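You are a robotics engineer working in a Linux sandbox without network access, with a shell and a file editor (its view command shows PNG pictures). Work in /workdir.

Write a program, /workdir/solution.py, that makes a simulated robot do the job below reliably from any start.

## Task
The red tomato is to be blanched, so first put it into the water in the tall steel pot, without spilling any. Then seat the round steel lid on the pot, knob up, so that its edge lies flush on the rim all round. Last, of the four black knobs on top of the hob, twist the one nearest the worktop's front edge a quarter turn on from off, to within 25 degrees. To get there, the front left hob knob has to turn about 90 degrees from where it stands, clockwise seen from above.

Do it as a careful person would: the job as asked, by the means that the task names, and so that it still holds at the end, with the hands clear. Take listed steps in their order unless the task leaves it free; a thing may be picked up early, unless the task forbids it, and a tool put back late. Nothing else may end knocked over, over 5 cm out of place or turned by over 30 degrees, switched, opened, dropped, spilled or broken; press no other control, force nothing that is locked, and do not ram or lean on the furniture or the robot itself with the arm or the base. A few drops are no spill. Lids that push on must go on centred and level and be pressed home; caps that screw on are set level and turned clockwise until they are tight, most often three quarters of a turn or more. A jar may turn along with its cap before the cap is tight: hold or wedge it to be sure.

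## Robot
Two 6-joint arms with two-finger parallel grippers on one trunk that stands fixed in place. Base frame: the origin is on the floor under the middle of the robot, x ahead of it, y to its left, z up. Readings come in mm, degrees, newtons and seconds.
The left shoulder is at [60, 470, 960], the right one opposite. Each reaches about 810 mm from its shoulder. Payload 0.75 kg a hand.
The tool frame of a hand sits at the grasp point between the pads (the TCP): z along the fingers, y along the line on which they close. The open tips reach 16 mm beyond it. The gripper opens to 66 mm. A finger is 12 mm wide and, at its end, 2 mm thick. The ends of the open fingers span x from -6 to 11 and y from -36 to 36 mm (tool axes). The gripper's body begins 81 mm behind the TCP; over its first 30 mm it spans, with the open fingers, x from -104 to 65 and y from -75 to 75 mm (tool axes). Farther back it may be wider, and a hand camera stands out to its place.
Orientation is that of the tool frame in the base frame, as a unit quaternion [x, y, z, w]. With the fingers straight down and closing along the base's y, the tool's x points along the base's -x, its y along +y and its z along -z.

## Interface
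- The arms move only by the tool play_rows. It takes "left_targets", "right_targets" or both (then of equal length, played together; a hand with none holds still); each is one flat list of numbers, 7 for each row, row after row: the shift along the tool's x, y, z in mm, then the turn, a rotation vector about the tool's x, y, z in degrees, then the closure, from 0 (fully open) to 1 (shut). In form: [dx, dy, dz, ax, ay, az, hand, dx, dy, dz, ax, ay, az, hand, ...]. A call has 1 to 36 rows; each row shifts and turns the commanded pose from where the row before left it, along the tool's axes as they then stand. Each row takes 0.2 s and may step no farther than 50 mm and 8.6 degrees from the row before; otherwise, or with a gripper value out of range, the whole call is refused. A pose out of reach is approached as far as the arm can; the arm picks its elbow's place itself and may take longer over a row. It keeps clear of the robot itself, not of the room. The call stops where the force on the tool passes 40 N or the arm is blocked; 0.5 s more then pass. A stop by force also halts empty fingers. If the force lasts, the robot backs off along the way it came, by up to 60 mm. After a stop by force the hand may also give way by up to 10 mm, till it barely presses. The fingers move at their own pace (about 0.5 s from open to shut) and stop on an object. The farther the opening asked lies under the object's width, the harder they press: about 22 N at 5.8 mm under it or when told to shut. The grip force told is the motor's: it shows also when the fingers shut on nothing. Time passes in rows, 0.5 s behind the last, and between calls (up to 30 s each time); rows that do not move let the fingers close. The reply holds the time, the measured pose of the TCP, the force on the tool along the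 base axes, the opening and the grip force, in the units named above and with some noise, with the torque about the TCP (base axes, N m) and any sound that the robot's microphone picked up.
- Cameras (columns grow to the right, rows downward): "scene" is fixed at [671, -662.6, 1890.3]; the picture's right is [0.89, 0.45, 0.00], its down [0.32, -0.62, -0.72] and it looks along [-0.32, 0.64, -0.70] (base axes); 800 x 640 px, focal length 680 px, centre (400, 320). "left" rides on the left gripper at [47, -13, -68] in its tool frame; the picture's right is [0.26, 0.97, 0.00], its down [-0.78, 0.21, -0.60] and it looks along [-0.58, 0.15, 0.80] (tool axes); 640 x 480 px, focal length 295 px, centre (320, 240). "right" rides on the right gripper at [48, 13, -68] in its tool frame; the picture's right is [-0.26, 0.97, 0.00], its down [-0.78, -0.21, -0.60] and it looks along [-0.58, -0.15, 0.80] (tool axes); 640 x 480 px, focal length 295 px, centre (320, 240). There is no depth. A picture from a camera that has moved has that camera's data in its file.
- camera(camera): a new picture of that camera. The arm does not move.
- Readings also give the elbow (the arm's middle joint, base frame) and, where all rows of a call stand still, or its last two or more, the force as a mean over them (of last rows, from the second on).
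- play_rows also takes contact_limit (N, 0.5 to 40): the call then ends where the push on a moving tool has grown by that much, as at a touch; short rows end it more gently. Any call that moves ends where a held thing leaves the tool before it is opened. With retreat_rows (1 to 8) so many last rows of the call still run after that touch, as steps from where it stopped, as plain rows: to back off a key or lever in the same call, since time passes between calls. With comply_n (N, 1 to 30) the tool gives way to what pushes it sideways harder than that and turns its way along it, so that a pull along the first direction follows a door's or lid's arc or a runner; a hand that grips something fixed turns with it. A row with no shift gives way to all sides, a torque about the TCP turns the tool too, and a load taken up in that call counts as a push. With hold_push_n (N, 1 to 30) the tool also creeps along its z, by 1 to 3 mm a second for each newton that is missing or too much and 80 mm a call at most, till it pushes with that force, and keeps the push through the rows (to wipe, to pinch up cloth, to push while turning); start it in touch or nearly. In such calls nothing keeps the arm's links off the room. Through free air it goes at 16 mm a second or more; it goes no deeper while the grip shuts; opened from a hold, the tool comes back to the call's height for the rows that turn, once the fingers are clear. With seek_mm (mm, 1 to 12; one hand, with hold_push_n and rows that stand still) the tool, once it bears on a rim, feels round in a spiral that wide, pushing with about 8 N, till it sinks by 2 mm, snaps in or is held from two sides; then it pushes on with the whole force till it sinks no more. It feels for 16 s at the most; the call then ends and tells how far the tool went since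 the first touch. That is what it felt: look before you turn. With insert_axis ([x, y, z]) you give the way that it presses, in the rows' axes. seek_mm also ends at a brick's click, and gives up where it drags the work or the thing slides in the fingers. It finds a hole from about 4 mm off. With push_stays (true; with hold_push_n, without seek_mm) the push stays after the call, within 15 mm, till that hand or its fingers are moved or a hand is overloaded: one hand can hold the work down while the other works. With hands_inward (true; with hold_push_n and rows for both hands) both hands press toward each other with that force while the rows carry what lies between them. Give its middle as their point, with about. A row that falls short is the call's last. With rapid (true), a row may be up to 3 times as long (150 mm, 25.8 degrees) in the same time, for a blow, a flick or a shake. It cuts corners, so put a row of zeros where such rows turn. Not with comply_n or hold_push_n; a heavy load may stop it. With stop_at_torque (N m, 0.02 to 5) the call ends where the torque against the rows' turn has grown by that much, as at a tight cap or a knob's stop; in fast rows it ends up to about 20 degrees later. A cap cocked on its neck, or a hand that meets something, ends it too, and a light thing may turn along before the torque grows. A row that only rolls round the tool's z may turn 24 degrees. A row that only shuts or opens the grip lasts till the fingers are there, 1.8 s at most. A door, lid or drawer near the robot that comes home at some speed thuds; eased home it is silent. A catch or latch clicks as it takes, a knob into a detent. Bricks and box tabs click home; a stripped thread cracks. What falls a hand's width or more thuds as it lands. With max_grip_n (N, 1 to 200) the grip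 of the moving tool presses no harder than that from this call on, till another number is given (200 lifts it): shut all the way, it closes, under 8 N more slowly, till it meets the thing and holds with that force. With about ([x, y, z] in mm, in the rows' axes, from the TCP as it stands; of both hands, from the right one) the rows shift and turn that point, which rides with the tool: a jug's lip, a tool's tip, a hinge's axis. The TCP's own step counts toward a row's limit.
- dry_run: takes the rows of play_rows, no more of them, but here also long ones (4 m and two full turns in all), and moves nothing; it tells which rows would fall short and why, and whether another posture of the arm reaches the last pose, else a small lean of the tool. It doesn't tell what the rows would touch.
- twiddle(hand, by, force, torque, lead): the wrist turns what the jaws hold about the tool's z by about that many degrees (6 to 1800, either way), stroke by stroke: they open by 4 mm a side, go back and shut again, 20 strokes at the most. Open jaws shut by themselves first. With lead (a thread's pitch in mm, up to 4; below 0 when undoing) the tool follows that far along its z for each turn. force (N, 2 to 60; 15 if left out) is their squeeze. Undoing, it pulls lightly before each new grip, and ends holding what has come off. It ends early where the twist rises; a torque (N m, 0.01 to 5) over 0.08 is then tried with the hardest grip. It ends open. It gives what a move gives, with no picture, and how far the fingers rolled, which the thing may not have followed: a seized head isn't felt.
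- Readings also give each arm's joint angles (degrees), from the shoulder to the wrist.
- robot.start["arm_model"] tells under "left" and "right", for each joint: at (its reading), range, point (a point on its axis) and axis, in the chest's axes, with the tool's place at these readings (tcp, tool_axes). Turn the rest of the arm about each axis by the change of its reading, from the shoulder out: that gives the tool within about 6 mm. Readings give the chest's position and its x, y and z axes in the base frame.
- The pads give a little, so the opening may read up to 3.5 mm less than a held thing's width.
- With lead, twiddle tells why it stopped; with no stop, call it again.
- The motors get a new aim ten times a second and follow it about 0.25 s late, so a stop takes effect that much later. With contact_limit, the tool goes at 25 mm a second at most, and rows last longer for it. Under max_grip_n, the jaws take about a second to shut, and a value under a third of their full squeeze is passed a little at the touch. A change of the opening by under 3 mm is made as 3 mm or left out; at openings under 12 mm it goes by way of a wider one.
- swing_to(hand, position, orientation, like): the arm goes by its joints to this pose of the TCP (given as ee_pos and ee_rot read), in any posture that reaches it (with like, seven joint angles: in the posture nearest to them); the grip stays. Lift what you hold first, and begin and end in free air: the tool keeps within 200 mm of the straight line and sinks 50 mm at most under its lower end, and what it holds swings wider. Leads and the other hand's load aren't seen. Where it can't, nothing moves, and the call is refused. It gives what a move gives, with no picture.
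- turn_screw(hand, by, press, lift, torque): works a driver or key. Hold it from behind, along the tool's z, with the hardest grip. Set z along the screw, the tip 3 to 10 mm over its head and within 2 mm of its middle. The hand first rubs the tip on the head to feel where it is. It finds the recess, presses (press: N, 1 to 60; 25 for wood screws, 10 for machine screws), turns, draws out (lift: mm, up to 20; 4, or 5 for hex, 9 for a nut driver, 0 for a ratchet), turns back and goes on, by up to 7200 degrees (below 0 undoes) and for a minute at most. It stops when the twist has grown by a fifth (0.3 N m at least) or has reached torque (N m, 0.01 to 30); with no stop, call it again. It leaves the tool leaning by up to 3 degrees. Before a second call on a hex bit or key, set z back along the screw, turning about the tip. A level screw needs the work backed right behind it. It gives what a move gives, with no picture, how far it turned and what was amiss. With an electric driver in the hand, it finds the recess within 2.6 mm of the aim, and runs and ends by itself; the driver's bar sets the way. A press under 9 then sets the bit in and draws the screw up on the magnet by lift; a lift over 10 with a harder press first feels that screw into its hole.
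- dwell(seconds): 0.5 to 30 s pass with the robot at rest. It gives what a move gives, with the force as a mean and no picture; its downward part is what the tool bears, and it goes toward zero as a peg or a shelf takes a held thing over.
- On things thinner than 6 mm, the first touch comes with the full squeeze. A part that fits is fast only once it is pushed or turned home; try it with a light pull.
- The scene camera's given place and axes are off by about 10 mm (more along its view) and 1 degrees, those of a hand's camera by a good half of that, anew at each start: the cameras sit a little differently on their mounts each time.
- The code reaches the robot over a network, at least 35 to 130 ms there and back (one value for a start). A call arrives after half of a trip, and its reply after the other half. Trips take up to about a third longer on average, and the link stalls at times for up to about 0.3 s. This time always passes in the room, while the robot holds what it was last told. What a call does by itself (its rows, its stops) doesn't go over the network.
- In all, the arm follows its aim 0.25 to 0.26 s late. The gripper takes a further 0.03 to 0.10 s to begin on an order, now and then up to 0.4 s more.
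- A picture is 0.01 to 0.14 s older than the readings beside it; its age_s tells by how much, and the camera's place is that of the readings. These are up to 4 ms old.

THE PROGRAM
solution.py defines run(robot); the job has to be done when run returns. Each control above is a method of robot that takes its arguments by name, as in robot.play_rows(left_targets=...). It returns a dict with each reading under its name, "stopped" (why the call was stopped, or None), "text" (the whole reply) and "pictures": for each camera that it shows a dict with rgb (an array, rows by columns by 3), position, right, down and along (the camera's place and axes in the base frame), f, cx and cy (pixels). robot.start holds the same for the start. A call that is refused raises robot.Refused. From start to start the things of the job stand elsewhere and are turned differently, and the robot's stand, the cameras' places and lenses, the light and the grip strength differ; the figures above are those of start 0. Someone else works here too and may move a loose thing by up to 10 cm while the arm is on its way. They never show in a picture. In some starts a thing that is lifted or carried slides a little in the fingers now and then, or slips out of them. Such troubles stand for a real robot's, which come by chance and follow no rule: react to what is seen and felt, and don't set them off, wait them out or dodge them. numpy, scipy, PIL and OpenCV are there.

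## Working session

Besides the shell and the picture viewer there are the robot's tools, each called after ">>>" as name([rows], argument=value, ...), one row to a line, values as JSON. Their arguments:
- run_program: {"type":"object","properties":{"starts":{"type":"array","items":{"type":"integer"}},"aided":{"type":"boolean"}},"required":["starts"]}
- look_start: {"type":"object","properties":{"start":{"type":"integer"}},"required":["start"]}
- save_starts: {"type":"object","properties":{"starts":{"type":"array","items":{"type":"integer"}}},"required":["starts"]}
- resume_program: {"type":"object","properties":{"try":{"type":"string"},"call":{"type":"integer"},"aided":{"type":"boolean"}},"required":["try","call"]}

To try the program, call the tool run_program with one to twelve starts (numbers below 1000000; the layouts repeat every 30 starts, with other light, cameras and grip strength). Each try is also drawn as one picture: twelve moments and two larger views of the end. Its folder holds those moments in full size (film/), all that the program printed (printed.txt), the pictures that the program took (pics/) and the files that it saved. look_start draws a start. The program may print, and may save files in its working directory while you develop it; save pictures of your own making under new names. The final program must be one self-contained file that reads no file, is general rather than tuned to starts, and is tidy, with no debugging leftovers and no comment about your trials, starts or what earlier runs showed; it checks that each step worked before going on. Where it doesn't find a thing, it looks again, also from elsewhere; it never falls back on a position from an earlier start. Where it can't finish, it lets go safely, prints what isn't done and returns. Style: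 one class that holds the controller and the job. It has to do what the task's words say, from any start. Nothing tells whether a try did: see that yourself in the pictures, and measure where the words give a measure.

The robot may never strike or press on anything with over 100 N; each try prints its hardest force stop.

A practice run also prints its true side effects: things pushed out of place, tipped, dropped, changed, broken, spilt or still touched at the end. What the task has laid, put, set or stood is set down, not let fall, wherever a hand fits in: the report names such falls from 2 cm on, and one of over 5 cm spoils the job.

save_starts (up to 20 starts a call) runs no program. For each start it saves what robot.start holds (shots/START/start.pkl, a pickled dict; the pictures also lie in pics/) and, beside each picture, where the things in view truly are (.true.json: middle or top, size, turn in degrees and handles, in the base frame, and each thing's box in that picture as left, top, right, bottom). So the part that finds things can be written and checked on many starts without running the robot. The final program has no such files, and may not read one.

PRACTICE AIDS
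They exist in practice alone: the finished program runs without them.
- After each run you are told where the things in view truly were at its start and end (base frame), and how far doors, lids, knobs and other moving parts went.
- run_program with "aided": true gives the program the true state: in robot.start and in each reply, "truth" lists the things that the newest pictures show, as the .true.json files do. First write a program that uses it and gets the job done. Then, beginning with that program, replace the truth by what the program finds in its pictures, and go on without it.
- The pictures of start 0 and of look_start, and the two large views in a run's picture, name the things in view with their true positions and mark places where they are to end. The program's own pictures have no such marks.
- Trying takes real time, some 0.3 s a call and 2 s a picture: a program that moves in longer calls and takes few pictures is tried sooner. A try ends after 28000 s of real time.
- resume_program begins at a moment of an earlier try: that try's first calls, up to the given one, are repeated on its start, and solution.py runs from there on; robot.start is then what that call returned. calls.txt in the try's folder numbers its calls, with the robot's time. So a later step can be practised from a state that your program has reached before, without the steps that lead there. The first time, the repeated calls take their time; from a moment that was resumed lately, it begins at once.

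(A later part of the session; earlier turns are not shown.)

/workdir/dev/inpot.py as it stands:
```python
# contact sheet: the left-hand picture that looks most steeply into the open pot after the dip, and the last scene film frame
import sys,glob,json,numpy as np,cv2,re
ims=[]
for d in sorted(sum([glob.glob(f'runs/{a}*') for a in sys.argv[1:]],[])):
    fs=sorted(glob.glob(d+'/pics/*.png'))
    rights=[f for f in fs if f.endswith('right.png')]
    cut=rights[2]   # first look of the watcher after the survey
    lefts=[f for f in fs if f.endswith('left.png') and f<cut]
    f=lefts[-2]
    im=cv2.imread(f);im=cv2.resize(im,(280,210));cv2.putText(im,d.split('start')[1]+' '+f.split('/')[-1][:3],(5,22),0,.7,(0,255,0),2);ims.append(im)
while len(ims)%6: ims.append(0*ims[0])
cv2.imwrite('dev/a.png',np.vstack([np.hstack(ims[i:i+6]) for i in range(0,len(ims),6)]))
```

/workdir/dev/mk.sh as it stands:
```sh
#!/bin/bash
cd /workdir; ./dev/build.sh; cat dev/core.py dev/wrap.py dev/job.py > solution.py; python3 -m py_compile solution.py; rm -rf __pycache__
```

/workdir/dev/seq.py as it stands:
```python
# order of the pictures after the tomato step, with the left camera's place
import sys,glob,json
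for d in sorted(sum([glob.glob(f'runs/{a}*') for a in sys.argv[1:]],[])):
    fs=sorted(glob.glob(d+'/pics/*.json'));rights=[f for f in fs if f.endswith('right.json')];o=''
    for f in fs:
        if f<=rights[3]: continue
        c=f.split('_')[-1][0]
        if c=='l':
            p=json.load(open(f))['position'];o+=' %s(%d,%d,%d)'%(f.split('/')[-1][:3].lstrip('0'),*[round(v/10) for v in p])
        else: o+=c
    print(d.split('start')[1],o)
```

View /workdir/dev/a.png

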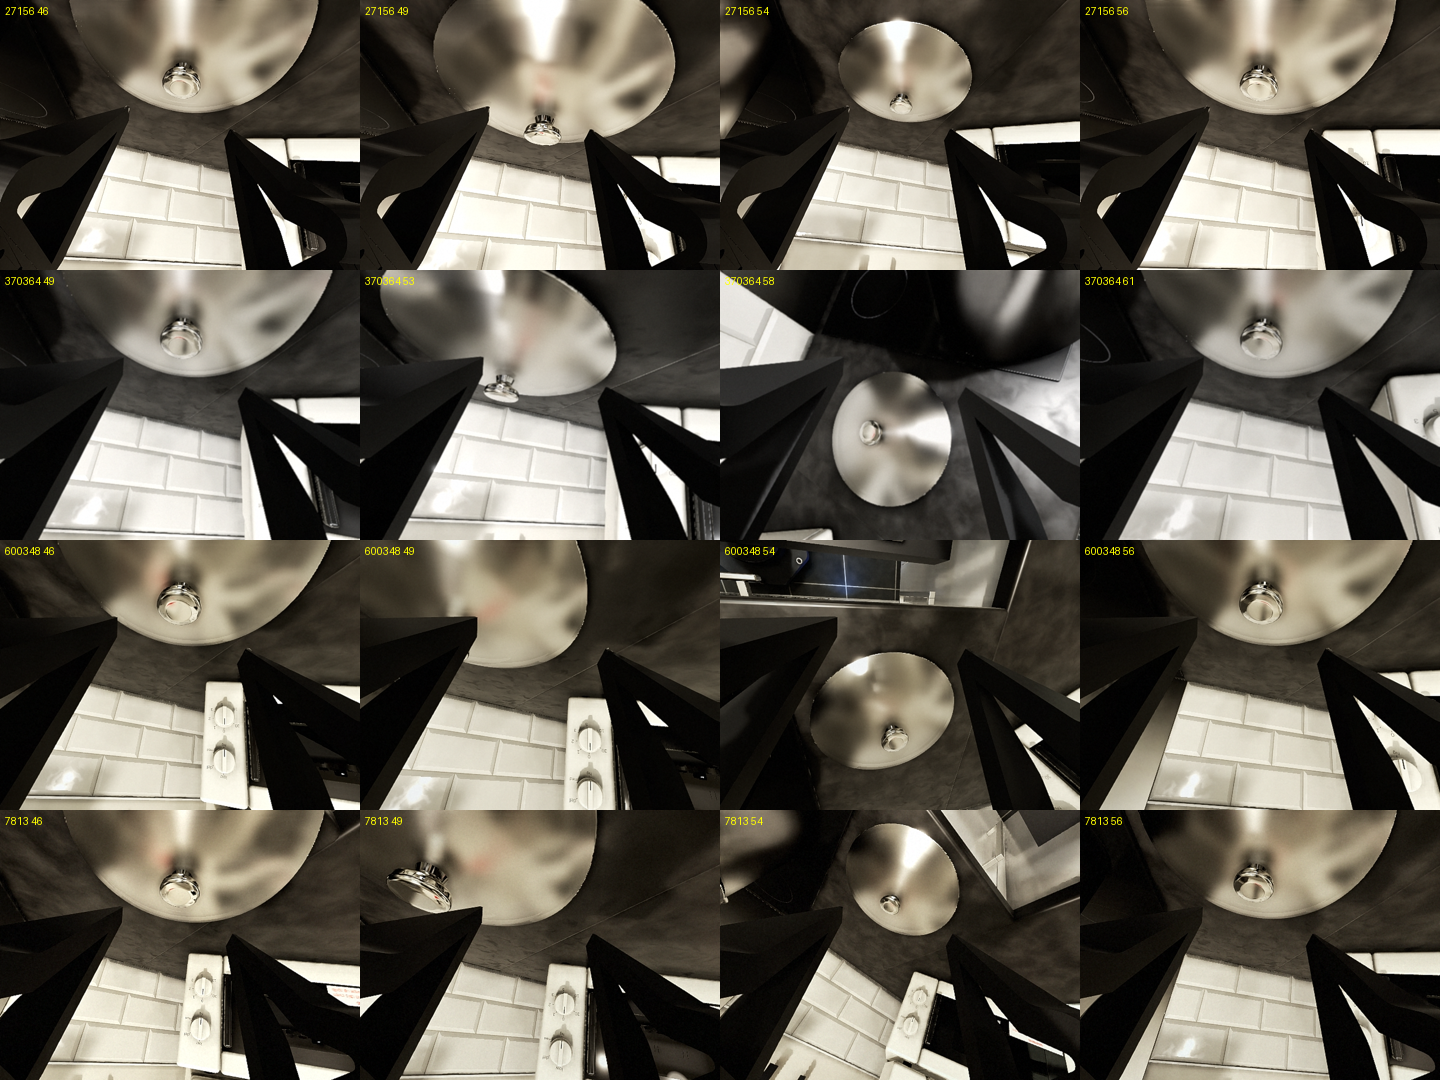

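>>> run_program(starts=[12350,153622,57173,750234,20666,292257,75088,10808,460350,129994,29149,900359])

```text
start 12350: the program ran to its end; ended at 154 s after 86 calls; force stops 0; side effects: none; picture: runs/024_start12350/film.png
truly, at the start (base frame, mm): tomato middle [294.0, -39.0, 955.0], turned -91.0 degrees; stock pot middle [533.0, 191.0, 1032.0], turned -172.0 degrees; stock pot lid middle [441.0, 514.0, 960.0], turned -14.0 degrees; front left hob knob middle [375.0, -218.0, 945.0], turned to 0.0 degrees (shut 0.0, open 165.0); dial middle [500.0, -400.0, 978.0], turned to 0.0 degrees (shut 0.0, open 355.0); kitchen timer middle [500.0, -400.0, 947.0], turned -90.0 degrees; back left hob knob middle [437.0, -218.0, 945.0], turned to 0.0 degrees (shut 0.0, open 165.0); back right hob knob middle [499.0, -218.0, 945.0], turned to 0.0 degrees (shut 0.0, open 165.0); upper microwave power dial middle [515.0, 759.0, 1362.0], turned to 180.0 degrees (shut 0.0, open 180.0); front right hob knob middle [561.0, -218.0, 945.0], turned to 0.0 degrees (shut 0.0, open 165.0)
truly, at the end (base frame, mm): stock pot middle [533.0, 191.0, 1032.0], turned -171.0 degrees; stock pot lid middle [532.0, 192.0, 1150.0], turned -51.0 degrees; front left hob knob middle [375.0, -218.0, 945.0], turned to 89.6 degrees (shut 0.0, open 165.0); dial middle [500.0, -400.0, 978.0], turned to 0.0 degrees (shut 0.0, open 355.0); kitchen timer middle [500.0, -400.0, 947.0], turned -90.0 degrees; upper microwave power dial middle [515.0, 759.0, 1362.0], turned to 180.0 degrees (shut 0.0, open 180.0); back left hob knob middle [437.0, -218.0, 945.0], turned to 0.0 degrees (shut 0.0, open 165.0); back right hob knob middle [499.0, -218.0, 945.0], turned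 to 0.0 degrees (shut 0.0, open 165.0)
truly, parts that move: front left hob knob turns from 0 (shut) to 165 (open) degrees: 0 at the start, 0 to 89.6 on the way, 89.6 at the end; dial turns from 0 (shut) to 355 (open) degrees: 0 at the start, 0 to 0 on the way, 0 at the end; back left hob knob turns from 0 (shut) to 165 (open) degrees: 0 at the start, 0 to 0 on the way, 0 at the end; back right hob knob turns from 0 (shut) to 165 (open) degrees: 0 at the start, 0 to 0 on the way, 0 at the end; upper microwave power dial turns from 0 (shut) to 180 (open) degrees: 180 at the start, 180 to 180 on the way, 180 at the end; front right hob knob turns from 0 (shut) to 165 (open) degrees: 0 at the start, 0 to 0 on the way, 0 at the end; lower microwave power dial turns from 0 (shut) to 180 (open) degrees: 180 at the start, 180 to 180 on the way, 180 at the end; upper microwave timer dial turns from 0 (shut) to 300 (open) degrees: 0 at the start, 0 to 0 on the way, 0 at the end

start 153622: the program ran to its end; ended at 147 s after 80 calls; force stops 0; side effects: none; picture: runs/024_start153622/film.png
truly, at the start (base frame, mm): tomato middle [294.0, -39.0, 955.0], turned -91.0 degrees; stock pot middle [467.0, 197.0, 1032.0], turned -16.0 degrees; stock pot lid middle [484.0, 536.0, 960.0], turned 94.0 degrees; front left hob knob middle [375.0, -218.0, 945.0], turned to 0.0 degrees (shut 0.0, open 165.0); dial middle [500.0, -400.0, 978.0], turned to 0.0 degrees (shut 0.0, open 355.0); kitchen timer middle [500.0, -400.0, 947.0], turned -90.0 degrees; back left hob knob middle [437.0, -218.0, 945.0], turned to 0.0 degrees (shut 0.0, open 165.0); back right hob knob middle [499.0, -218.0, 945.0], turned to 0.0 degrees (shut 0.0, open 165.0); front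 right hob knob middle [561.0, -218.0, 945.0], turned to 0.0 degrees (shut 0.0, open 165.0)
truly, at the end (base frame, mm): stock pot middle [467.0, 197.0, 1032.0], turned -16.0 degrees; stock pot lid middle [467.0, 197.0, 1150.0], turned 52.0 degrees; front left hob knob middle [375.0, -218.0, 945.0], turned to 89.6 degrees (shut 0.0, open 165.0); dial middle [500.0, -400.0, 978.0], turned to 0.0 degrees (shut 0.0, open 355.0); kitchen timer middle [500.0, -400.0, 947.0], turned -90.0 degrees; back left hob knob middle [437.0, -218.0, 945.0], turned to 0.0 degrees (shut 0.0, open 165.0); lower microwave timer dial middle [530.0, 730.0, 1028.0], turned to 0.0 degrees (shut 0.0, open 300.0); back right hob knob middle [499.0, -218.0, 945.0], turned to 0.0 degrees (shut 0.0, open 165.0)
truly, parts that move: front left hob knob turns from 0 (shut) to 165 (open) degrees: 0 at the start, 0 to 89.6 on the way, 89.6 at the end; dial turns from 0 (shut) to 355 (open) degrees: 0 at the start, 0 to 0 on the way, 0 at the end; back left hob knob turns from 0 (shut) to 165 (open) degrees: 0 at the start, 0 to 0 on the way, 0 at the end; back right hob knob turns from 0 (shut) to 165 (open) degrees: 0 at the start, 0 to 0 on the way, 0 at the end; front right hob knob turns from 0 (shut) to 165 (open) degrees: 0 at the start, 0 to 0 on the way, 0 at the end; lower microwave power dial turns from 0 (shut) to 180 (open) degrees: 180 at the start, 180 to 180 on the way, 180 at the end; upper microwave timer dial turns from 0 (shut) to 300 (open) degrees: 0 at the start, 0 to 0 on the way, 0 at the end; upper microwave power dial turns from 0 (shut) to 180 (open) degrees: 180 at the start, 180 to 180 on the way, 180 at the end

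start 57173: the program ran to its end; ended at 173 s after 92 calls; force stops 0; side effects: none; picture: runs/024_start57173/film.png
truly, at the start (base frame, mm): tomato middle [294.0, -39.0, 955.0], turned -91.0 degrees; stock pot middle [414.0, 163.0, 1032.0], turned 176.0 degrees; stock pot lid middle [441.0, 469.0, 960.0], turned -6.0 degrees; front left hob knob middle [375.0, -218.0, 945.0], turned to 0.0 degrees (shut 0.0, open 165.0); dial middle [500.0, -400.0, 978.0], turned to 0.0 degrees (shut 0.0, open 355.0); kitchen timer middle [500.0, -400.0, 947.0], turned -90.0 degrees; lower microwave power dial middle [530.0, 730.0, 1110.0], turned to 180.0 degrees (shut 0.0, open 180.0); back left hob knob middle [437.0, -218.0, 945.0], turned to 0.0 degrees (shut 0.0, open 165.0); lower microwave timer dial middle [530.0, 730.0, 1028.0], turned to 0.0 degrees (shut 0.0, open 300.0); back right hob knob middle [499.0, -218.0, 945.0], turned to 0.0 degrees (shut 0.0, open 165.0); front right hob knob middle [561.0, -218.0, 945.0], turned to 0.0 degrees (shut 0.0, open 165.0); oven function dial middle [260.0, 197.0, 836.0], turned to 0.0 degrees (shut 0.0, open 180.0)
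truly, at the end (base frame, mm): stock pot middle [414.0, 163.0, 1032.0], turned 176.0 degrees; stock pot lid middle [413.0, 163.0, 1150.0], turned -45.0 degrees; front left hob knob middle [375.0, -218.0, 945.0], turned to 89.3 degrees (shut 0.0, open 165.0); dial middle [500.0, -400.0, 978.0], turned to 0.0 degrees (shut 0.0, open 355.0); kitchen timer middle [500.0, -400.0, 947.0], turned -90.0 degrees; lower microwave power dial middle [530.0, 730.0, 1110.0], turned to 180.0 degrees (shut 0.0, open 180.0); back left hob knob middle [437.0, -218.0, 945.0], turned to 0.0 degrees (shut 0.0, open 165.0); lower microwave timer dial middle [530.0, 730.0, 1028.0], turned to 0.0 degrees (shut 0.0, open 300.0); back right hob knob middle [499.0, -218.0, 945.0], turned to 0.0 degrees (shut 0.0, open 165.0)
truly, parts that move: front left hob knob turns from 0 (shut) to 165 (open) degrees: 0 at the start, 0 to 89.3 on the way, 89.3 at the end; dial turns from 0 (shut) to 355 (open) degrees: 0 at the start, 0 to 0 on the way, 0 at the end; lower microwave power dial turns from 0 (shut) to 180 (open) degrees: 180 at the start, 180 to 180 on the way, 180 at the end; back left hob knob turns from 0 (shut) to 165 (open) degrees: 0 at the start, 0 to 0 on the way, 0 at the end; lower microwave timer dial turns from 0 (shut) to 300 (open) degrees: 0 at the start, 0 to 0 on the way, 0 at the end; back right hob knob turns from 0 (shut) to 165 (open) degrees: 0 at the start, 0 to 0 on the way, 0 at the end; front right hob knob turns from 0 (shut) to 165 (open) degrees: 0 at the start, 0 to 0 on the way, 0 at the end; oven function dial turns from 0 (shut) to 180 (open) degrees: 0 at the start, 0 to 0 on the way, 0 at the end

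start 750234: the program ran to its end; ended at 184 s after 105 calls; force stops 1, the hardest at 40 N; side effects: none; picture: runs/024_start750234/film.png
truly, at the start (base frame, mm): tomato middle [294.0, -39.0, 955.0], turned -91.0 degrees; stock pot middle [429.0, 147.0, 1032.0], turned -4.0 degrees; stock pot lid middle [508.0, 449.0, 960.0], turned 70.0 degrees; front left hob knob middle [375.0, -218.0, 945.0], turned to 0.0 degrees (shut 0.0, open 165.0); dial middle [500.0, -400.0, 978.0], turned to 0.0 degrees (shut 0.0, open 355.0); kitchen timer middle [500.0, -400.0, 947.0], turned -90.0 degrees; back left hob knob middle [437.0, -218.0, 945.0], turned to 0.0 degrees (shut 0.0, open 165.0); lower microwave timer dial middle [530.0, 730.0, 1028.0], turned to 0.0 degrees (shut 0.0, open 300.0); back right hob knob middle [499.0, -218.0, 945.0], turned to 0.0 degrees (shut 0.0, open 165.0); front right hob knob middle [561.0, -218.0, 945.0], turned to 0.0 degrees (shut 0.0, open 165.0); oven function dial middle [260.0, 197.0, 836.0], turned to 0.0 degrees (shut 0.0, open 180.0)
truly, at the end (base frame, mm): stock pot middle [429.0, 147.0, 1032.0], turned -3.0 degrees; stock pot lid middle [429.0, 147.0, 1150.0], turned 32.0 degrees; front left hob knob middle [375.0, -218.0, 945.0], turned to 89.1 degrees (shut 0.0, open 165.0); dial middle [500.0, -400.0, 978.0], turned to 0.0 degrees (shut 0.0, open 355.0); kitchen timer middle [500.0, -400.0, 947.0], turned -90.0 degrees; lower microwave timer dial middle [530.0, 730.0, 1028.0], turned to 0.0 degrees (shut 0.0, open 300.0); back left hob knob middle [437.0, -218.0, 945.0], turned to 0.0 degrees (shut 0.0, open 165.0); back right hob knob middle [499.0, -218.0, 945.0], turned to 0.0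 degrees (shut 0.0, open 165.0)
truly, parts that move: front left hob knob turns from 0 (shut) to 165 (open) degrees: 0 at the start, 0 to 89.1 on the way, 89.1 at the end; dial turns from 0 (shut) to 355 (open) degrees: 0 at the start, 0 to 0 on the way, 0 at the end; back left hob knob turns from 0 (shut) to 165 (open) degrees: 0 at the start, 0 to 0 on the way, 0 at the end; lower microwave timer dial turns from 0 (shut) to 300 (open) degrees: 0 at the start, 0 to 0 on the way, 0 at the end; back right hob knob turns from 0 (shut) to 165 (open) degrees: 0 at the start, 0 to 0 on the way, 0 at the end; front right hob knob turns from 0 (shut) to 165 (open) degrees: 0 at the start, 0 to 0 on the way, 0 at the end; oven function dial turns from 0 (shut) to 180 (open) degrees: 0 at the start, 0 to 0 on the way, 0 at the end; lower microwave power dial turns from 0 (shut) to 180 (open) degrees: 180 at the start, 180 to 180 on the way, 180 at the end

start 20666: the program ran to its end; ended at 157 s after 86 calls; force stops 0; side effects: none; picture: runs/024_start20666/film.png
truly, at the start (base frame, mm): tomato middle [294.0, -39.0, 955.0], turned -91.0 degrees; stock pot middle [499.0, 126.0, 1032.0], turned -96.0 degrees; stock pot lid middle [417.0, 513.0, 960.0], turned -125.0 degrees; front left hob knob middle [375.0, -218.0, 945.0], turned to 0.0 degrees (shut 0.0, open 165.0); dial middle [500.0, -400.0, 978.0], turned to 0.0 degrees (shut 0.0, open 355.0); kitchen timer middle [500.0, -400.0, 947.0], turned -90.0 degrees; lower microwave power dial middle [530.0, 730.0, 1110.0], turned to 180.0 degrees (shut 0.0, open 180.0); back left hob knob middle [437.0, -218.0, 945.0], turned to 0.0 degrees (shut 0.0, open 165.0); lower microwave timer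 dial middle [530.0, 730.0, 1028.0], turned to 0.0 degrees (shut 0.0, open 300.0); upper microwave timer dial middle [515.0, 759.0, 1280.0], turned to 0.0 degrees (shut 0.0, open 300.0); back right hob knob middle [499.0, -218.0, 945.0], turned to 0.0 degrees (shut 0.0, open 165.0); upper microwave power dial middle [515.0, 759.0, 1362.0], turned to 180.0 degrees (shut 0.0, open 180.0); front right hob knob middle [561.0, -218.0, 945.0], turned to 0.0 degrees (shut 0.0, open 165.0)
truly, at the end (base frame, mm): stock pot middle [499.0, 126.0, 1032.0], turned -95.0 degrees; stock pot lid middle [498.0, 127.0, 1150.0], turned -170.0 degrees; front left hob knob middle [375.0, -218.0, 945.0], turned to 89.5 degrees (shut 0.0, open 165.0); dial middle [500.0, -400.0, 978.0], turned to 0.0 degrees (shut 0.0, open 355.0); upper microwave timer dial middle [515.0, 759.0, 1280.0], turned to 0.0 degrees (shut 0.0, open 300.0); kitchen timer middle [500.0, -400.0, 947.0], turned -90.0 degrees; lower microwave power dial middle [530.0, 730.0, 1110.0], turned to 180.0 degrees (shut 0.0, open 180.0); upper microwave power dial middle [515.0, 759.0, 1362.0], turned to 180.0 degrees (shut 0.0, open 180.0); lower microwave timer dial middle [530.0, 730.0, 1028.0], turned to 0.0 degrees (shut 0.0, open 300.0); back left hob knob middle [437.0, -218.0, 945.0], turned to 0.0 degrees (shut 0.0, open 165.0); back right hob knob middle [499.0, -218.0, 945.0], turned to 0.0 degrees (shut 0.0, open 165.0)
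truly, parts that move: front left hob knob turns from 0 (shut) to 165 (open) degrees: 0 at the start, 0 to 89.5 on the way, 89.5 at the end; dial turns from 0 (shut) to 355 (open) degrees: 0 at the start, 0 to 0 on the way, 0 at the end; lower microwave power dial turns from 0 (shut) to 180 (open) degrees: 180 at the start, 180 to 180 on the way, 180 at the end; back left hob knob turns from 0 (shut) to 165 (open) degrees: 0 at the start, 0 to 0 on the way, 0 at the end; lower microwave timer dial turns from 0 (shut) to 300 (open) degrees: 0 at the start, 0 to 0 on the way, 0 at the end; upper microwave timer dial turns from 0 (shut) to 300 (open) degrees: 0 at the start, 0 to 0 on the way, 0 at the end; back right hob knob turns from 0 (shut) to 165 (open) degrees: 0 at the start, 0 to 0 on the way, 0 at the end; upper microwave power dial turns from 0 (shut) to 180 (open) degrees: 180 at the start, 180 to 180 on the way, 180 at the end

start 292257: the program ran to its end; ended at 151 s after 86 calls; force stops 0; side effects: none; picture: runs/024_start292257/film.png
truly, at the start (base frame, mm): tomato middle [294.0, -39.0, 955.0], turned -91.0 degrees; stock pot middle [421.0, 153.0, 1032.0], turned -10.0 degrees; stock pot lid middle [397.0, 510.0, 960.0], turned 40.0 degrees; front left hob knob middle [375.0, -218.0, 945.0], turned to 0.0 degrees (shut 0.0, open 165.0); dial middle [500.0, -400.0, 978.0], turned to 0.0 degrees (shut 0.0, open 355.0); kitchen timer middle [500.0, -400.0, 947.0], turned -90.0 degrees; lower microwave power dial middle [530.0, 730.0, 1110.0], turned to 180.0 degrees (shut 0.0, open 180.0); back left hob knob middle [437.0, -218.0, 945.0], turned to 0.0 degrees (shut 0.0, open 165.0); lower microwave timer dial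 middle [530.0, 730.0, 1028.0], turned to 0.0 degrees (shut 0.0, open 300.0); upper microwave timer dial middle [515.0, 759.0, 1280.0], turned to 0.0 degrees (shut 0.0, open 300.0); back right hob knob middle [499.0, -218.0, 945.0], turned to 0.0 degrees (shut 0.0, open 165.0); upper microwave power dial middle [515.0, 759.0, 1362.0], turned to 180.0 degrees (shut 0.0, open 180.0); front right hob knob middle [561.0, -218.0, 945.0], turned to 0.0 degrees (shut 0.0, open 165.0)
truly, at the end (base frame, mm): stock pot middle [421.0, 153.0, 1032.0], turned -10.0 degrees; stock pot lid middle [421.0, 153.0, 1150.0], turned -8.0 degrees; front left hob knob middle [375.0, -218.0, 945.0], turned to 89.6 degrees (shut 0.0, open 165.0); dial middle [500.0, -400.0, 978.0], turned to 0.0 degrees (shut 0.0, open 355.0); kitchen timer middle [500.0, -400.0, 947.0], turned -90.0 degrees; upper microwave timer dial middle [515.0, 759.0, 1280.0], turned to 0.0 degrees (shut 0.0, open 300.0); lower microwave power dial middle [530.0, 730.0, 1110.0], turned to 180.0 degrees (shut 0.0, open 180.0); upper microwave power dial middle [515.0, 759.0, 1362.0], turned to 180.0 degrees (shut 0.0, open 180.0); lower microwave timer dial middle [530.0, 730.0, 1028.0], turned to 0.0 degrees (shut 0.0, open 300.0); back left hob knob middle [437.0, -218.0, 945.0], turned to 0.0 degrees (shut 0.0, open 165.0); back right hob knob middle [499.0, -218.0, 945.0], turned to 0.0 degrees (shut 0.0, open 165.0)
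truly, parts that move: front left hob knob turns from 0 (shut) to 165 (open) degrees: 0 at the start, 0 to 89.6 on the way, 89.6 at the end; dial turns from 0 (shut) to 355 (open) degrees: 0 at the start, 0 to 0 on the way, 0 at the end; lower microwave power dial turns from 0 (shut) to 180 (open) degrees: 180 at the start, 180 to 180 on the way, 180 at the end; back left hob knob turns from 0 (shut) to 165 (open) degrees: 0 at the start, 0 to 0 on the way, 0 at the end; lower microwave timer dial turns from 0 (shut) to 300 (open) degrees: 0 at the start, 0 to 0 on the way, 0 at the end; upper microwave timer dial turns from 0 (shut) to 300 (open) degrees: 0 at the start, 0 to 0 on the way, 0 at the end; back right hob knob turns from 0 (shut) to 165 (open) degrees: 0 at the start, 0 to 0 on the way, 0 at the end; upper microwave power dial turns from 0 (shut) to 180 (open) degrees: 180 at the start, 180 to 180 on the way, 180 at the end

start 75088: the program ran to its end; ended at 215 s after 119 calls; force stops 6, the hardest at 40 N; side effects: none; picture: runs/024_start75088/film.png
truly, at the start (base frame, mm): tomato middle [494.0, -89.0, 955.0], turned -91.0 degrees; stock pot middle [620.0, 133.0, 1032.0], turned 9.0 degrees; stock pot lid middle [613.0, 469.0, 960.0], turned 86.0 degrees; front left hob knob middle [575.0, -268.0, 945.0], turned to 0.0 degrees (shut 0.0, open 165.0); dial middle [700.0, -450.0, 978.0], turned to 0.0 degrees (shut 0.0, open 355.0); back left hob knob middle [637.0, -268.0, 945.0], turned to 0.0 degrees (shut 0.0, open 165.0)
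truly, at the end (base frame, mm): stock pot middle [620.0, 133.0, 1032.0], turned 9.0 degrees; stock pot lid middle [619.0, 134.0, 1150.0], turned 55.0 degrees; front left hob knob middle [575.0, -268.0, 945.0], turned to 89.9 degrees (shut 0.0, open 165.0)
truly, parts that move: front left hob knob turns from 0 (shut) to 165 (open) degrees: 0 at the start, 0 to 89.9 on the way, 89.9 at the end; dial turns from 0 (shut) to 355 (open) degrees: 0 at the start, 0 to 0 on the way, 0 at the end; back left hob knob turns from 0 (shut) to 165 (open) degrees: 0 at the start, 0 to 0 on the way, 0 at the end; upper microwave timer dial turns from 0 (shut) to 300 (open) degrees: 0 at the start, 0 to 0 on the way, 0 at the end; lower microwave power dial turns from 0 (shut) to 180 (open) degrees: 180 at the start, 180 to 180 on the way, 180 at the end; upper microwave power dial turns from 0 (shut) to 180 (open) degrees: 180 at the start, 180 to 180 on the way, 180 at the end; lower microwave timer dial turns from 0 (shut) to 300 (open) degrees: 0 at the start, 0 to 0 on the way, 0 at the end; oven function dial turns from 0 (shut) to 180 (open) degrees: 0 at the start, 0 to 0 on the way, 0 at the end

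start 10808: the program ran to its end; ended at 172 s after 88 calls; force stops 0; side effects: none; picture: runs/024_start10808/film.png
truly, at the start (base frame, mm): tomato middle [494.0, -39.0, 955.0], turned -91.0 degrees; stock pot middle [623.0, 137.0, 1032.0], turned 169.0 degrees; stock pot lid middle [570.0, 480.0, 960.0], turned -90.0 degrees; front left hob knob middle [575.0, -218.0, 945.0], turned to 0.0 degrees (shut 0.0, open 165.0); dial middle [700.0, -400.0, 978.0], turned to 0.0 degrees (shut 0.0, open 355.0)
truly, at the end (base frame, mm): stock pot middle [623.0, 137.0, 1032.0], turned 169.0 degrees; stock pot lid middle [622.0, 137.0, 1150.0], turned -123.0 degrees; front left hob knob middle [575.0, -218.0, 945.0], turned to 89.7 degrees (shut 0.0, open 165.0)
truly, parts that move: front left hob knob turns from 0 (shut) to 165 (open) degrees: 0 at the start, 0 to 89.7 on the way, 89.7 at the end; dial turns from 0 (shut) to 355 (open) degrees: 0 at the start, 0 to 0 on the way, 0 at the end; lower microwave power dial turns from 0 (shut) to 180 (open) degrees: 180 at the start, 180 to 180 on the way, 180 at the end; upper microwave timer dial turns from 0 (shut) to 300 (open) degrees: 0 at the start, 0 to 0 on the way, 0 at the end; back left hob knob turns from 0 (shut) to 165 (open) degrees: 0 at the start, 0 to 0 on the way, 0 at the end; back right hob knob turns from 0 (shut) to 165 (open) degrees: 0 at the start, 0 to 0 on the way, 0 at the end; oven temperature dial turns from 0 (shut) to 240 (open) degrees: 0 at the start, 0 to 0 on the way, 0 at the end; front right hob knob turns from 0 (shut) to 165 (open) degrees: 0 at the start, 0 to 0 on the way, 0 at the end

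start 460350: the program ran to its end; ended at 166 s after 93 calls; force stops 0; side effects: none; picture: runs/024_start460350/film.png
truly, at the start (base frame, mm): tomato middle [294.0, 161.0, 955.0], turned -91.0 degrees; stock pot middle [461.0, 353.0, 1032.0], turned 175.0 degrees; stock pot lid middle [411.0, 726.0, 960.0], turned 107.0 degrees; front left hob knob middle [375.0, -18.0, 945.0], turned to 0.0 degrees (shut 0.0, open 165.0); oven function dial middle [260.0, 397.0, 836.0], turned to 0.0 degrees (shut 0.0, open 180.0); dial middle [500.0, -200.0, 978.0], turned to 0.0 degrees (shut 0.0, open 355.0); kitchen timer middle [500.0, -200.0, 947.0], turned -90.0 degrees; oven glove middle [239.0, 225.0, 767.0], turned -90.0 degrees
truly, at the end (base frame, mm): stock pot middle [461.0, 353.0, 1032.0], turned 175.0 degrees; stock pot lid middle [461.0, 354.0, 1150.0], turned 52.0 degrees; front left hob knob middle [375.0, -18.0, 945.0], turned to 91.1 degrees (shut 0.0, open 165.0); oven function dial middle [260.0, 397.0, 836.0], turned to 0.0 degrees (shut 0.0, open 180.0); dial middle [500.0, -200.0, 978.0], turned to 0.0 degrees (shut 0.0, open 355.0); kitchen timer middle [500.0, -200.0, 947.0], turned -90.0 degrees
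truly, parts that move: front left hob knob turns from 0 (shut) to 165 (open) degrees: 0 at the start, 0 to 91.1 on the way, 91.1 at the end; oven function dial turns from 0 (shut) to 180 (open) degrees: 0 at the start, 0 to 0 on the way, 0 at the end; dial turns from 0 (shut) to 355 (open) degrees: 0 at the start, 0 to 0 on the way, 0 at the end; lower microwave power dial turns from 0 (shut) to 180 (open) degrees: 180 at the start, 180 to 180 on the way, 180 at the end; lower microwave timer dial turns from 0 (shut) to 300 (open) degrees: 0 at the start, 0 to 0 on the way, 0 at the end; back left hob knob turns from 0 (shut) to 165 (open) degrees: 0 at the start, 0 to 0 on the way, 0 at the end; back right hob knob turns from 0 (shut) to 165 (open) degrees: 0 at the start, 0 to 0 on the way, 0 at the end; oven temperature dial turns from 0 (shut) to 240 (open) degrees: 0 at the start, 0 to 0 on the way, 0 at the end

start 129994: the program ran to its end; ended at 169 s after 89 calls; force stops 0; side effects: none; picture: runs/024_start129994/film.png
truly, at the start (base frame, mm): tomato middle [394.0, -39.0, 955.0], turned -91.0 degrees; stock pot middle [605.0, 121.0, 1032.0], turned -98.0 degrees; stock pot lid middle [537.0, 500.0, 960.0], turned -103.0 degrees; front left hob knob middle [475.0, -218.0, 945.0], turned to 0.0 degrees (shut 0.0, open 165.0); dial middle [600.0, -400.0, 978.0], turned to 0.0 degrees (shut 0.0, open 355.0); kitchen timer middle [600.0, -400.0, 947.0], turned -90.0 degrees; oven function dial middle [360.0, 197.0, 836.0], turned to 0.0 degrees (shut 0.0, open 180.0); lower microwave timer dial middle [630.0, 730.0, 1028.0], turned to 0.0 degrees (shut 0.0, open 300.0)
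truly, at the end (base frame, mm): stock pot middle [605.0, 121.0, 1032.0], turned -98.0 degrees; stock pot lid middle [606.0, 122.0, 1150.0], turned -136.0 degrees; front left hob knob middle [475.0, -218.0, 945.0], turned to 89.5 degrees (shut 0.0, open 165.0); dial middle [600.0, -400.0, 978.0], turned to 0.0 degrees (shut 0.0, open 355.0); kitchen timer middle [600.0, -400.0, 947.0], turned -90.0 degrees; upper microwave power dial middle [615.0, 759.0, 1362.0], turned to 180.0 degrees (shut 0.0, open 180.0)
truly, parts that move: front left hob knob turns from 0 (shut) to 165 (open) degrees: 0 at the start, 0 to 89.5 on the way, 89.5 at the end; dial turns from 0 (shut) to 355 (open) degrees: 0 at the start, 0 to 0 on the way, 0 at the end; oven function dial turns from 0 (shut) to 180 (open) degrees: 0 at the start, 0 to 0 on the way, 0 at the end; lower microwave timer dial turns from 0 (shut) to 300 (open) degrees: 0 at the start, 0 to 0 on the way, 0 at the end; upper microwave power dial turns from 0 (shut) to 180 (open) degrees: 180 at the start, 180 to 180 on the way, 180 at the end; lower microwave power dial turns from 0 (shut) to 180 (open) degrees: 180 at the start, 180 to 180 on the way, 180 at the end; upper microwave timer dial turns from 0 (shut) to 300 (open) degrees: 0 at the start, 0 to 0 on the way, 0 at the end; back left hob knob turns from 0 (shut) to 165 (open) degrees: 0 at the start, 0 to 0 on the way, 0 at the end

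start 29149: the program ran to its end; ended at 154 s after 87 calls; force stops 0; side effects: none; picture: runs/024_start29149/film.png
truly, at the start (base frame, mm): tomato middle [294.0, -39.0, 955.0], turned -91.0 degrees; stock pot middle [409.0, 124.0, 1032.0], turned -1.0 degrees; stock pot lid middle [410.0, 527.0, 960.0], turned -23.0 degrees; front left hob knob middle [375.0, -218.0, 945.0], turned to 0.0 degrees (shut 0.0, open 165.0); dial middle [500.0, -400.0, 978.0], turned to 0.0 degrees (shut 0.0, open 355.0); kitchen timer middle [500.0, -400.0, 947.0], turned -90.0 degrees; lower microwave power dial middle [530.0, 730.0, 1110.0], turned to 180.0 degrees (shut 0.0, open 180.0); back left hob knob middle [437.0, -218.0, 945.0], turned to 0.0 degrees (shut 0.0, open 165.0); lower microwave timer dial middle [530.0, 730.0, 1028.0], turned to 0.0 degrees (shut 0.0, open 300.0); upper microwave timer dial middle [515.0, 759.0, 1280.0], turned to 0.0 degrees (shut 0.0, open 300.0); back right hob knob middle [499.0, -218.0, 945.0], turned to 0.0 degrees (shut 0.0, open 165.0); front right hob knob middle [561.0, -218.0, 945.0], turned to 0.0 degrees (shut 0.0, open 165.0)
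truly, at the end (base frame, mm): stock pot middle [409.0, 124.0, 1032.0], turned -1.0 degrees; stock pot lid middle [409.0, 125.0, 1150.0], turned -75.0 degrees; front left hob knob middle [375.0, -218.0, 945.0], turned to 89.8 degrees (shut 0.0, open 165.0); dial middle [500.0, -400.0, 978.0], turned to 0.0 degrees (shut 0.0, open 355.0); kitchen timer middle [500.0, -400.0, 947.0], turned -90.0 degrees; upper microwave timer dial middle [515.0, 759.0, 1280.0], turned to 0.0 degrees (shut 0.0, open 300.0); lower microwave power dial middle [530.0, 730.0, 1110.0], turned to 180.0 degrees (shut 0.0, open 180.0); lower microwave timer dial middle [530.0, 730.0, 1028.0], turned to 0.0 degrees (shut 0.0, open 300.0); back left hob knob middle [437.0, -218.0, 945.0], turned to 0.0 degrees (shut 0.0, open 165.0); back right hob knob middle [499.0, -218.0, 945.0], turned to 0.0 degrees (shut 0.0, open 165.0)
truly, parts that move: front left hob knob turns from 0 (shut) to 165 (open) degrees: 0 at the start, 0 to 89.8 on the way, 89.8 at the end; dial turns from 0 (shut) to 355 (open) degrees: 0 at the start, 0 to 0 on the way, 0 at the end; lower microwave power dial turns from 0 (shut) to 180 (open) degrees: 180 at the start, 180 to 180 on the way, 180 at the end; back left hob knob turns from 0 (shut) to 165 (open) degrees: 0 at the start, 0 to 0 on the way, 0 at the end; lower microwave timer dial turns from 0 (shut) to 300 (open) degrees: 0 at the start, 0 to 0 on the way, 0 at the end; upper microwave timer dial turns from 0 (shut) to 300 (open) degrees: 0 at the start, 0 to 0 on the way, 0 at the end; back right hob knob turns from 0 (shut) to 165 (open) degrees: 0 at the start, 0 to 0 on the way, 0 at the end; front right hob knob turns from 0 (shut) to 165 (open) degrees: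 0 at the start, 0 to 0 on the way, 0 at the end

start 900359: the program ran to its end; ended at 169 s after 84 calls; force stops 0; side effects: none; picture: runs/024_start900359/film.png
truly, at the start (base frame, mm): tomato middle [494.0, -39.0, 955.0], turned -91.0 degrees; stock pot middle [625.0, 175.0, 1032.0], turned -94.0 degrees; stock pot lid middle [570.0, 480.0, 960.0], turned -90.0 degrees; front left hob knob middle [575.0, -218.0, 945.0], turned to 0.0 degrees (shut 0.0, open 165.0); dial middle [700.0, -400.0, 978.0], turned to 0.0 degrees (shut 0.0, open 355.0)
truly, at the end (base frame, mm): stock pot middle [625.0, 175.0, 1032.0], turned -94.0 degrees; stock pot lid middle [624.0, 176.0, 1151.0], turned -119.0 degrees; front left hob knob middle [575.0, -218.0, 945.0], turned to 89.5 degrees (shut 0.0, open 165.0)
truly, parts that move: front left hob knob turns from 0 (shut) to 165 (open) degrees: 0 at the start, 0 to 89.5 on the way, 89.5 at the end; dial turns from 0 (shut) to 355 (open) degrees: 0 at the start, 0 to 0 on the way, 0 at the end; lower microwave power dial turns from 0 (shut) to 180 (open) degrees: 180 at the start, 180 to 180 on the way, 180 at the end; upper microwave timer dial turns from 0 (shut) to 300 (open) degrees: 0 at the start, 0 to 0 on the way, 0 at the end; back left hob knob turns from 0 (shut) to 165 (open) degrees: 0 at the start, 0 to 0 on the way, 0 at the end; oven function dial turns from 0 (shut) to 180 (open) degrees: 0 at the start, 0 to 0 on the way, 0 at the end; back right hob knob turns from 0 (shut) to 165 (open) degrees: 0 at the start, 0 to 0 on the way, 0 at the end; front right hob knob turns from 0 (shut) to 165 (open) degrees: 0 at the start, 0 to 0 on the way, 0 at the end
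```

```bash
cd /workdir && python3 dev/inpot.py 024; python3 dev/seq.py 024; wc -c runs/024_*/printed.txt; cat runs/024_start750234/calls.txt | awk '{printf "%s:%s:%s ", $1,$2,substr($4,1,1)}'; echo; cat dev/wrap.py; cat dev/job.py; cat dev/build.sh
```

```text
10808  52(45,47,111) 54(45,47,99)sssrsrsr 85(47,20,130)srrrsr
12350  50(32,49,110) 53(33,49,103)ssrsrsr 83(34,27,135)srrrr
129994  52(41,48,111) 54(41,48,100)sssrsrsr 88(41,18,134)srrrr
153622  46(37,51,110) 49(39,51,105)ssrsrsr 75(26,24,137)srrrr
20666  46(29,49,111) 49(30,49,103)ssrsrsr 84(31,18,136)srrrr
29149  46(29,49,110) 49(31,50,105)ssrsrsrsr 85(25,20,135)srrrr
292257  46(28,48,110) 49(30,49,105)ssrsrsr 82(25,31,137)srrrrr
460350  46(32,64,111) 49(34,66,106)ssrsrsrsr 89(26,30,133)srrrsr
57173  48(32,46,111) 51(34,46,106) 61(26,40,117) 63(32,46,111) 67(35,46,106)ssrsrsr 92(32,31,137)srrrr
750234  47(38,44,111) 50(40,44,105)ssrsrsr 76(27,27,133)sr 80(34,20,124)ssrsrsr 103(28,22,135)srrrr
75088  57(49,45,111) 64(49,45,100)s 78(35,45,121) 80(49,46,111) 84(49,46,100)sssrsrsr 120(40,16,131)srrrr
900359  53(44,46,110) 57(45,46,100)sssrsrsr 83(46,21,131)srrrr
0 runs/024_start10808/printed.txt
0 runs/024_start12350/printed.txt
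0 runs/024_start129994/printed.txt
0 runs/024_start153622/printed.txt
0 runs/024_start20666/printed.txt
0 runs/024_start29149/printed.txt
0 runs/024_start292257/printed.txt
0 runs/024_start460350/printed.txt
0 runs/024_start57173/printed.txt
0 runs/024_start750234/printed.txt
0 runs/024_start75088/printed.txt
0 runs/024_start900359/printed.txt
0 total
1:4.3:s 2:4.4:c 3:6.8:s 4:7.0:c 5:12.0:p 6:12.1:c 7:15.9:p 8:16.1:c 9:22.3:p 10:22.4:c 11:26.7:p 12:26.8:c 13:29.0:p 14:29.1:c 15:31.4:p 16:32.4:p 17:33.5:p 18:33.6:c 19:35.7:p 20:37.5:p 21:39.7:p 22:45.9:p 23:46.0:c 24:46.5:c 25:52.6:p 26:53.8:p 27:57.5:p 28:57.6:c 29:59.8:p 30:59.9:c 31:63.0:p 32:63.1:c 33:66.8:p 34:66.9:c 35:70.8:p 36:71.0:c 37:73.5:p 38:73.6:c 39:76.2:p 40:76.3:c 41:78.7:p 42:79.7:p 43:80.7:p 44:82.9:p 45:83.0:c 46:90.5:p 47:90.6:c 48:91.3:c 49:93.5:p 50:94.6:p 51:94.7:c 52:95.4:c 53:97.9:p 54:98.9:p 55:100.0:p 56:100.1:c 57:100.7:c 58:102.1:p 59:103.5:p 60:105.6:p 61:110.3:p 62:110.4:c 63:110.8:c 64:111.4:c 65:116.2:p 66:116.3:c 67:118.7:p 68:120.1:p 69:121.1:p 70:122.8:p 71:122.9:c 72:127.1:p 73:127.3:c 74:128.0:c 75:130.3:p 76:130.4:c 77:131.2:c 78:133.6:p 79:134.7:p 80:135.7:p 81:135.8:c 82:136.4:c 83:137.8:p 84:139.2:p 85:141.3:p 86:146.6:p 87:146.7:c 88:147.2:c 89:147.7:c 90:151.9:p 91:155.7:p 92:155.8:c 93:157.6:p 94:161.0:p 95:161.1:c 96:163.5:p 97:165.0:p 98:169.2:p 99:170.7:p 100:172.7:p 101:174.3:p 102:178.3:p 103:178.5:c 104:180.3:p 105:183.7:p 


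import pickle, time
np.set_printoptions(precision=2, suppress=True, linewidth=220)
LOG = []
OUT = open('out.txt', 'w')
def say(*a):
    print(*a, file=OUT, flush=True)
class Spy:
    def __init__(s, robot):
        s._r = robot; s.start = robot.start; s.Refused = robot.Refused; s.cook = None; s.n = 0
        LOG.append(('start', {}, robot.start, None))
    def __getattr__(s, name):
        def call(**kw):
            rep = getattr(s._r, name)(**kw); s.n += 1
            LOG.append((name, kw, rep, s.cook and s.cook.x.copy()))
            if rep.get('stopped'): say('STOPPED', s.n, rep['stopped'][:60])
            if 'out of reach' in rep.get('text', ''): say('STOPPED', s.n, 'short', rep['text'].split('as the arm can: ')[1].split(chr(10))[0][8:])
            return rep
        return call
def dump(extra=None):
    pickle.dump((LOG, extra), open('log.pkl', 'wb'))
NAMES={'pot':'stock pot','lid':'stock pot lid','hob':'front left hob knob','tomato':'tomato'}
class Dev(Cook):
    V = []; T = {}; last = None
    def truth(s):
        t = LOG[-1][2].get('truth') or []
        if isinstance(t, dict): t = t.get('things', [])
        for x in t:
            for k, v in NAMES.items():
                if x['name'] == v: s.T[k] = np.array(x.get('centre', x.get('top')))
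    def note(s, r):
        super().note(r); s.truth()
    def view_of(s, camera, picture):
        s.truth(); v = super().view_of(camera, picture); v.n = s.robot.n; return v
    def match(s, view, thing):
        f = super().match(view, thing); s.last.append(f); return f
    def spot(s, view, thing):
        s.last = []; before = pickle.dumps({k: v for k, v in s.__dict__.items() if k not in ('robot', 'read', 'last')})
        p0 = s.place(thing) if thing != 'fingers' else 0
        ok = super().spot(view, thing)
        o = '  %d see %s %s %s ' % (view.n, view.camera, thing, 'ok' if ok else 'NO') + ' '.join('None' if f is None else '%.2f/%.2f/%.1f' % (f.cover, f.share, f.surprise) for f in s.last)
        if thing != 'fingers' and ok:
            o += ' moved %s' % (s.place(thing) - p0).round(1)
            if thing in s.T: o += ' err %s' % (s.place(thing) - s.T[thing] * [1, 1, thing == 'lid']).round(1)
            if thing == 'lid': o += ' tilt %s' % np.degrees(s.pose_of('lid')[:2, 2]).round(1)
            if thing == 'lid' and s.place('lid')[2] > 1100: o += ' rel %s' % (s.place('lid') - s.place('pot')).round(1)
        say(o); s.V.append((view.n, view.camera, thing, ok, before, s.last, getattr(view, 'opening', None))); return ok
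    def knob_angle(s, view):
        a = super().knob_angle(view); say('  knob angle', a); return a
    def drive(s, hand, path, *a, **kw):
        goal = s.forward(hand, path[-1]); ok = super().drive(hand, path, *a, **kw); t = s.tool(hand)
        say(s.robot.n, 't%.0f' % s.read['clock'], hand, 'rows', len(path), 'to', goal[:3, 3].round(), 'tilt %.0f' % np.degrees(np.arccos(-goal[2, 2])), 'miss', (t[:3, 3] - goal[:3, 3]).round(1), 'F', np.round(s.read[hand + '_wrist_force']), 'w', s.read[hand + '_opening'], '' if ok else 'FAILED')
        return ok
    def grip(s, hand, closure, **kw):
        r = super().grip(hand, closure, **kw); say(s.robot.n, 'grip', hand, closure, s.read[hand + '_opening'], s.read[hand + '_grasp_force']); return r
def traced(name):
    def f(s, *a, **k):
        say('==', name, *[x for x in a if isinstance(x, str)]); r = getattr(Cook, name)(s, *a, **k)
        if isinstance(r, (bool, np.bool_)): say('==', name, '->', r)
        return r
    return f
for _n in 'survey find take_tomato lower_tomato tomato_in_pot seat_lid take_lid place_lid lid_is_seated turn_knob twist_knob withdraw park let_go'.split():
    if hasattr(Cook, _n): setattr(Dev, _n, traced(_n))
def run(robot):
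    spy = Spy(robot); c = spy.cook = Dev(spy)
    try:
        c.work()
    except Exception as e:
        import traceback; say(traceback.format_exc()); print('CRASH', repr(e)[:150])
    finally:
        say('end', spy.n, c.read['clock'], 'cpu', time.process_time()); dump(c.V)
#!/bin/bash
cd /workdir; cat src/*.py > dev/core.py
```

View /workdir/dev/a.png

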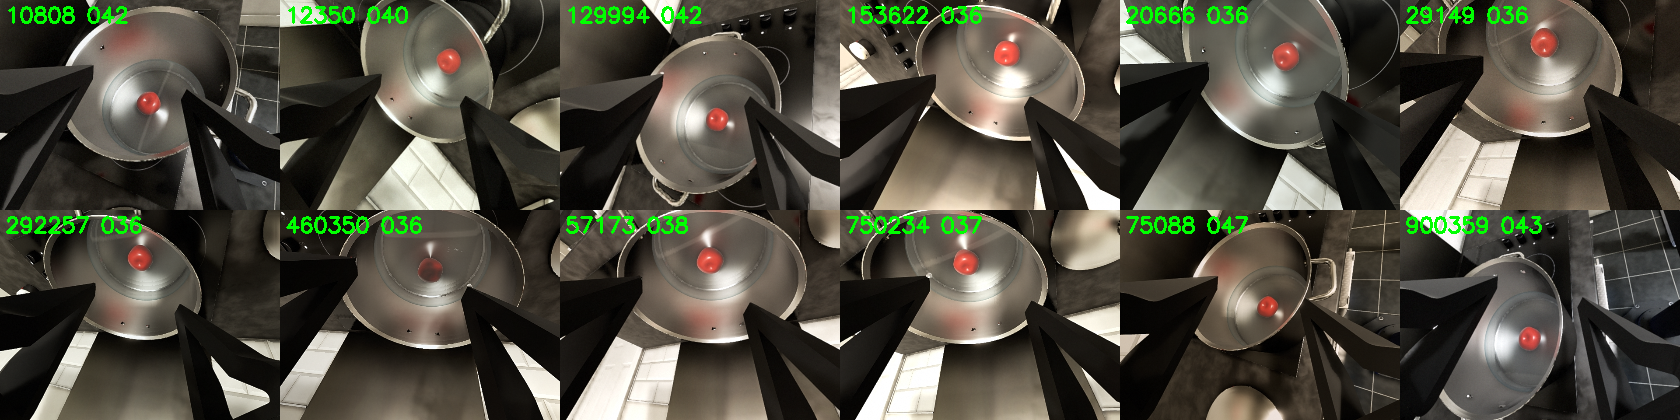

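View /workdir/runs/024_start750234/film.png

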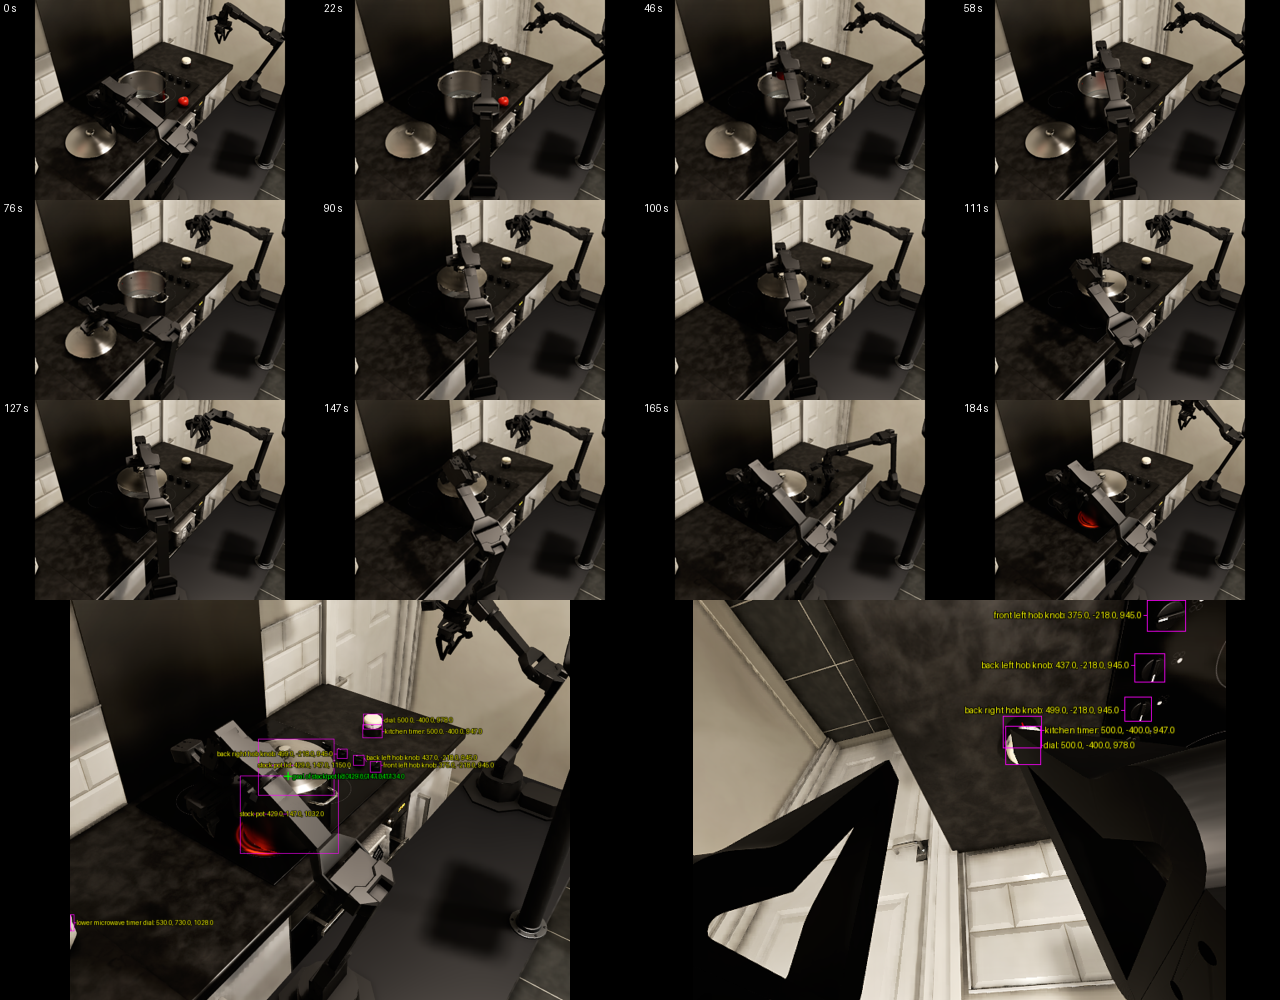

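```bash
cd /workdir && ./dev/mk.sh && tail -3 solution.py
```

```text
        import traceback; say(traceback.format_exc()); print('CRASH', repr(e)[:150])
    finally:
        say('end', spy.n, c.read['clock'], 'cpu', time.process_time()); dump(c.V)
```

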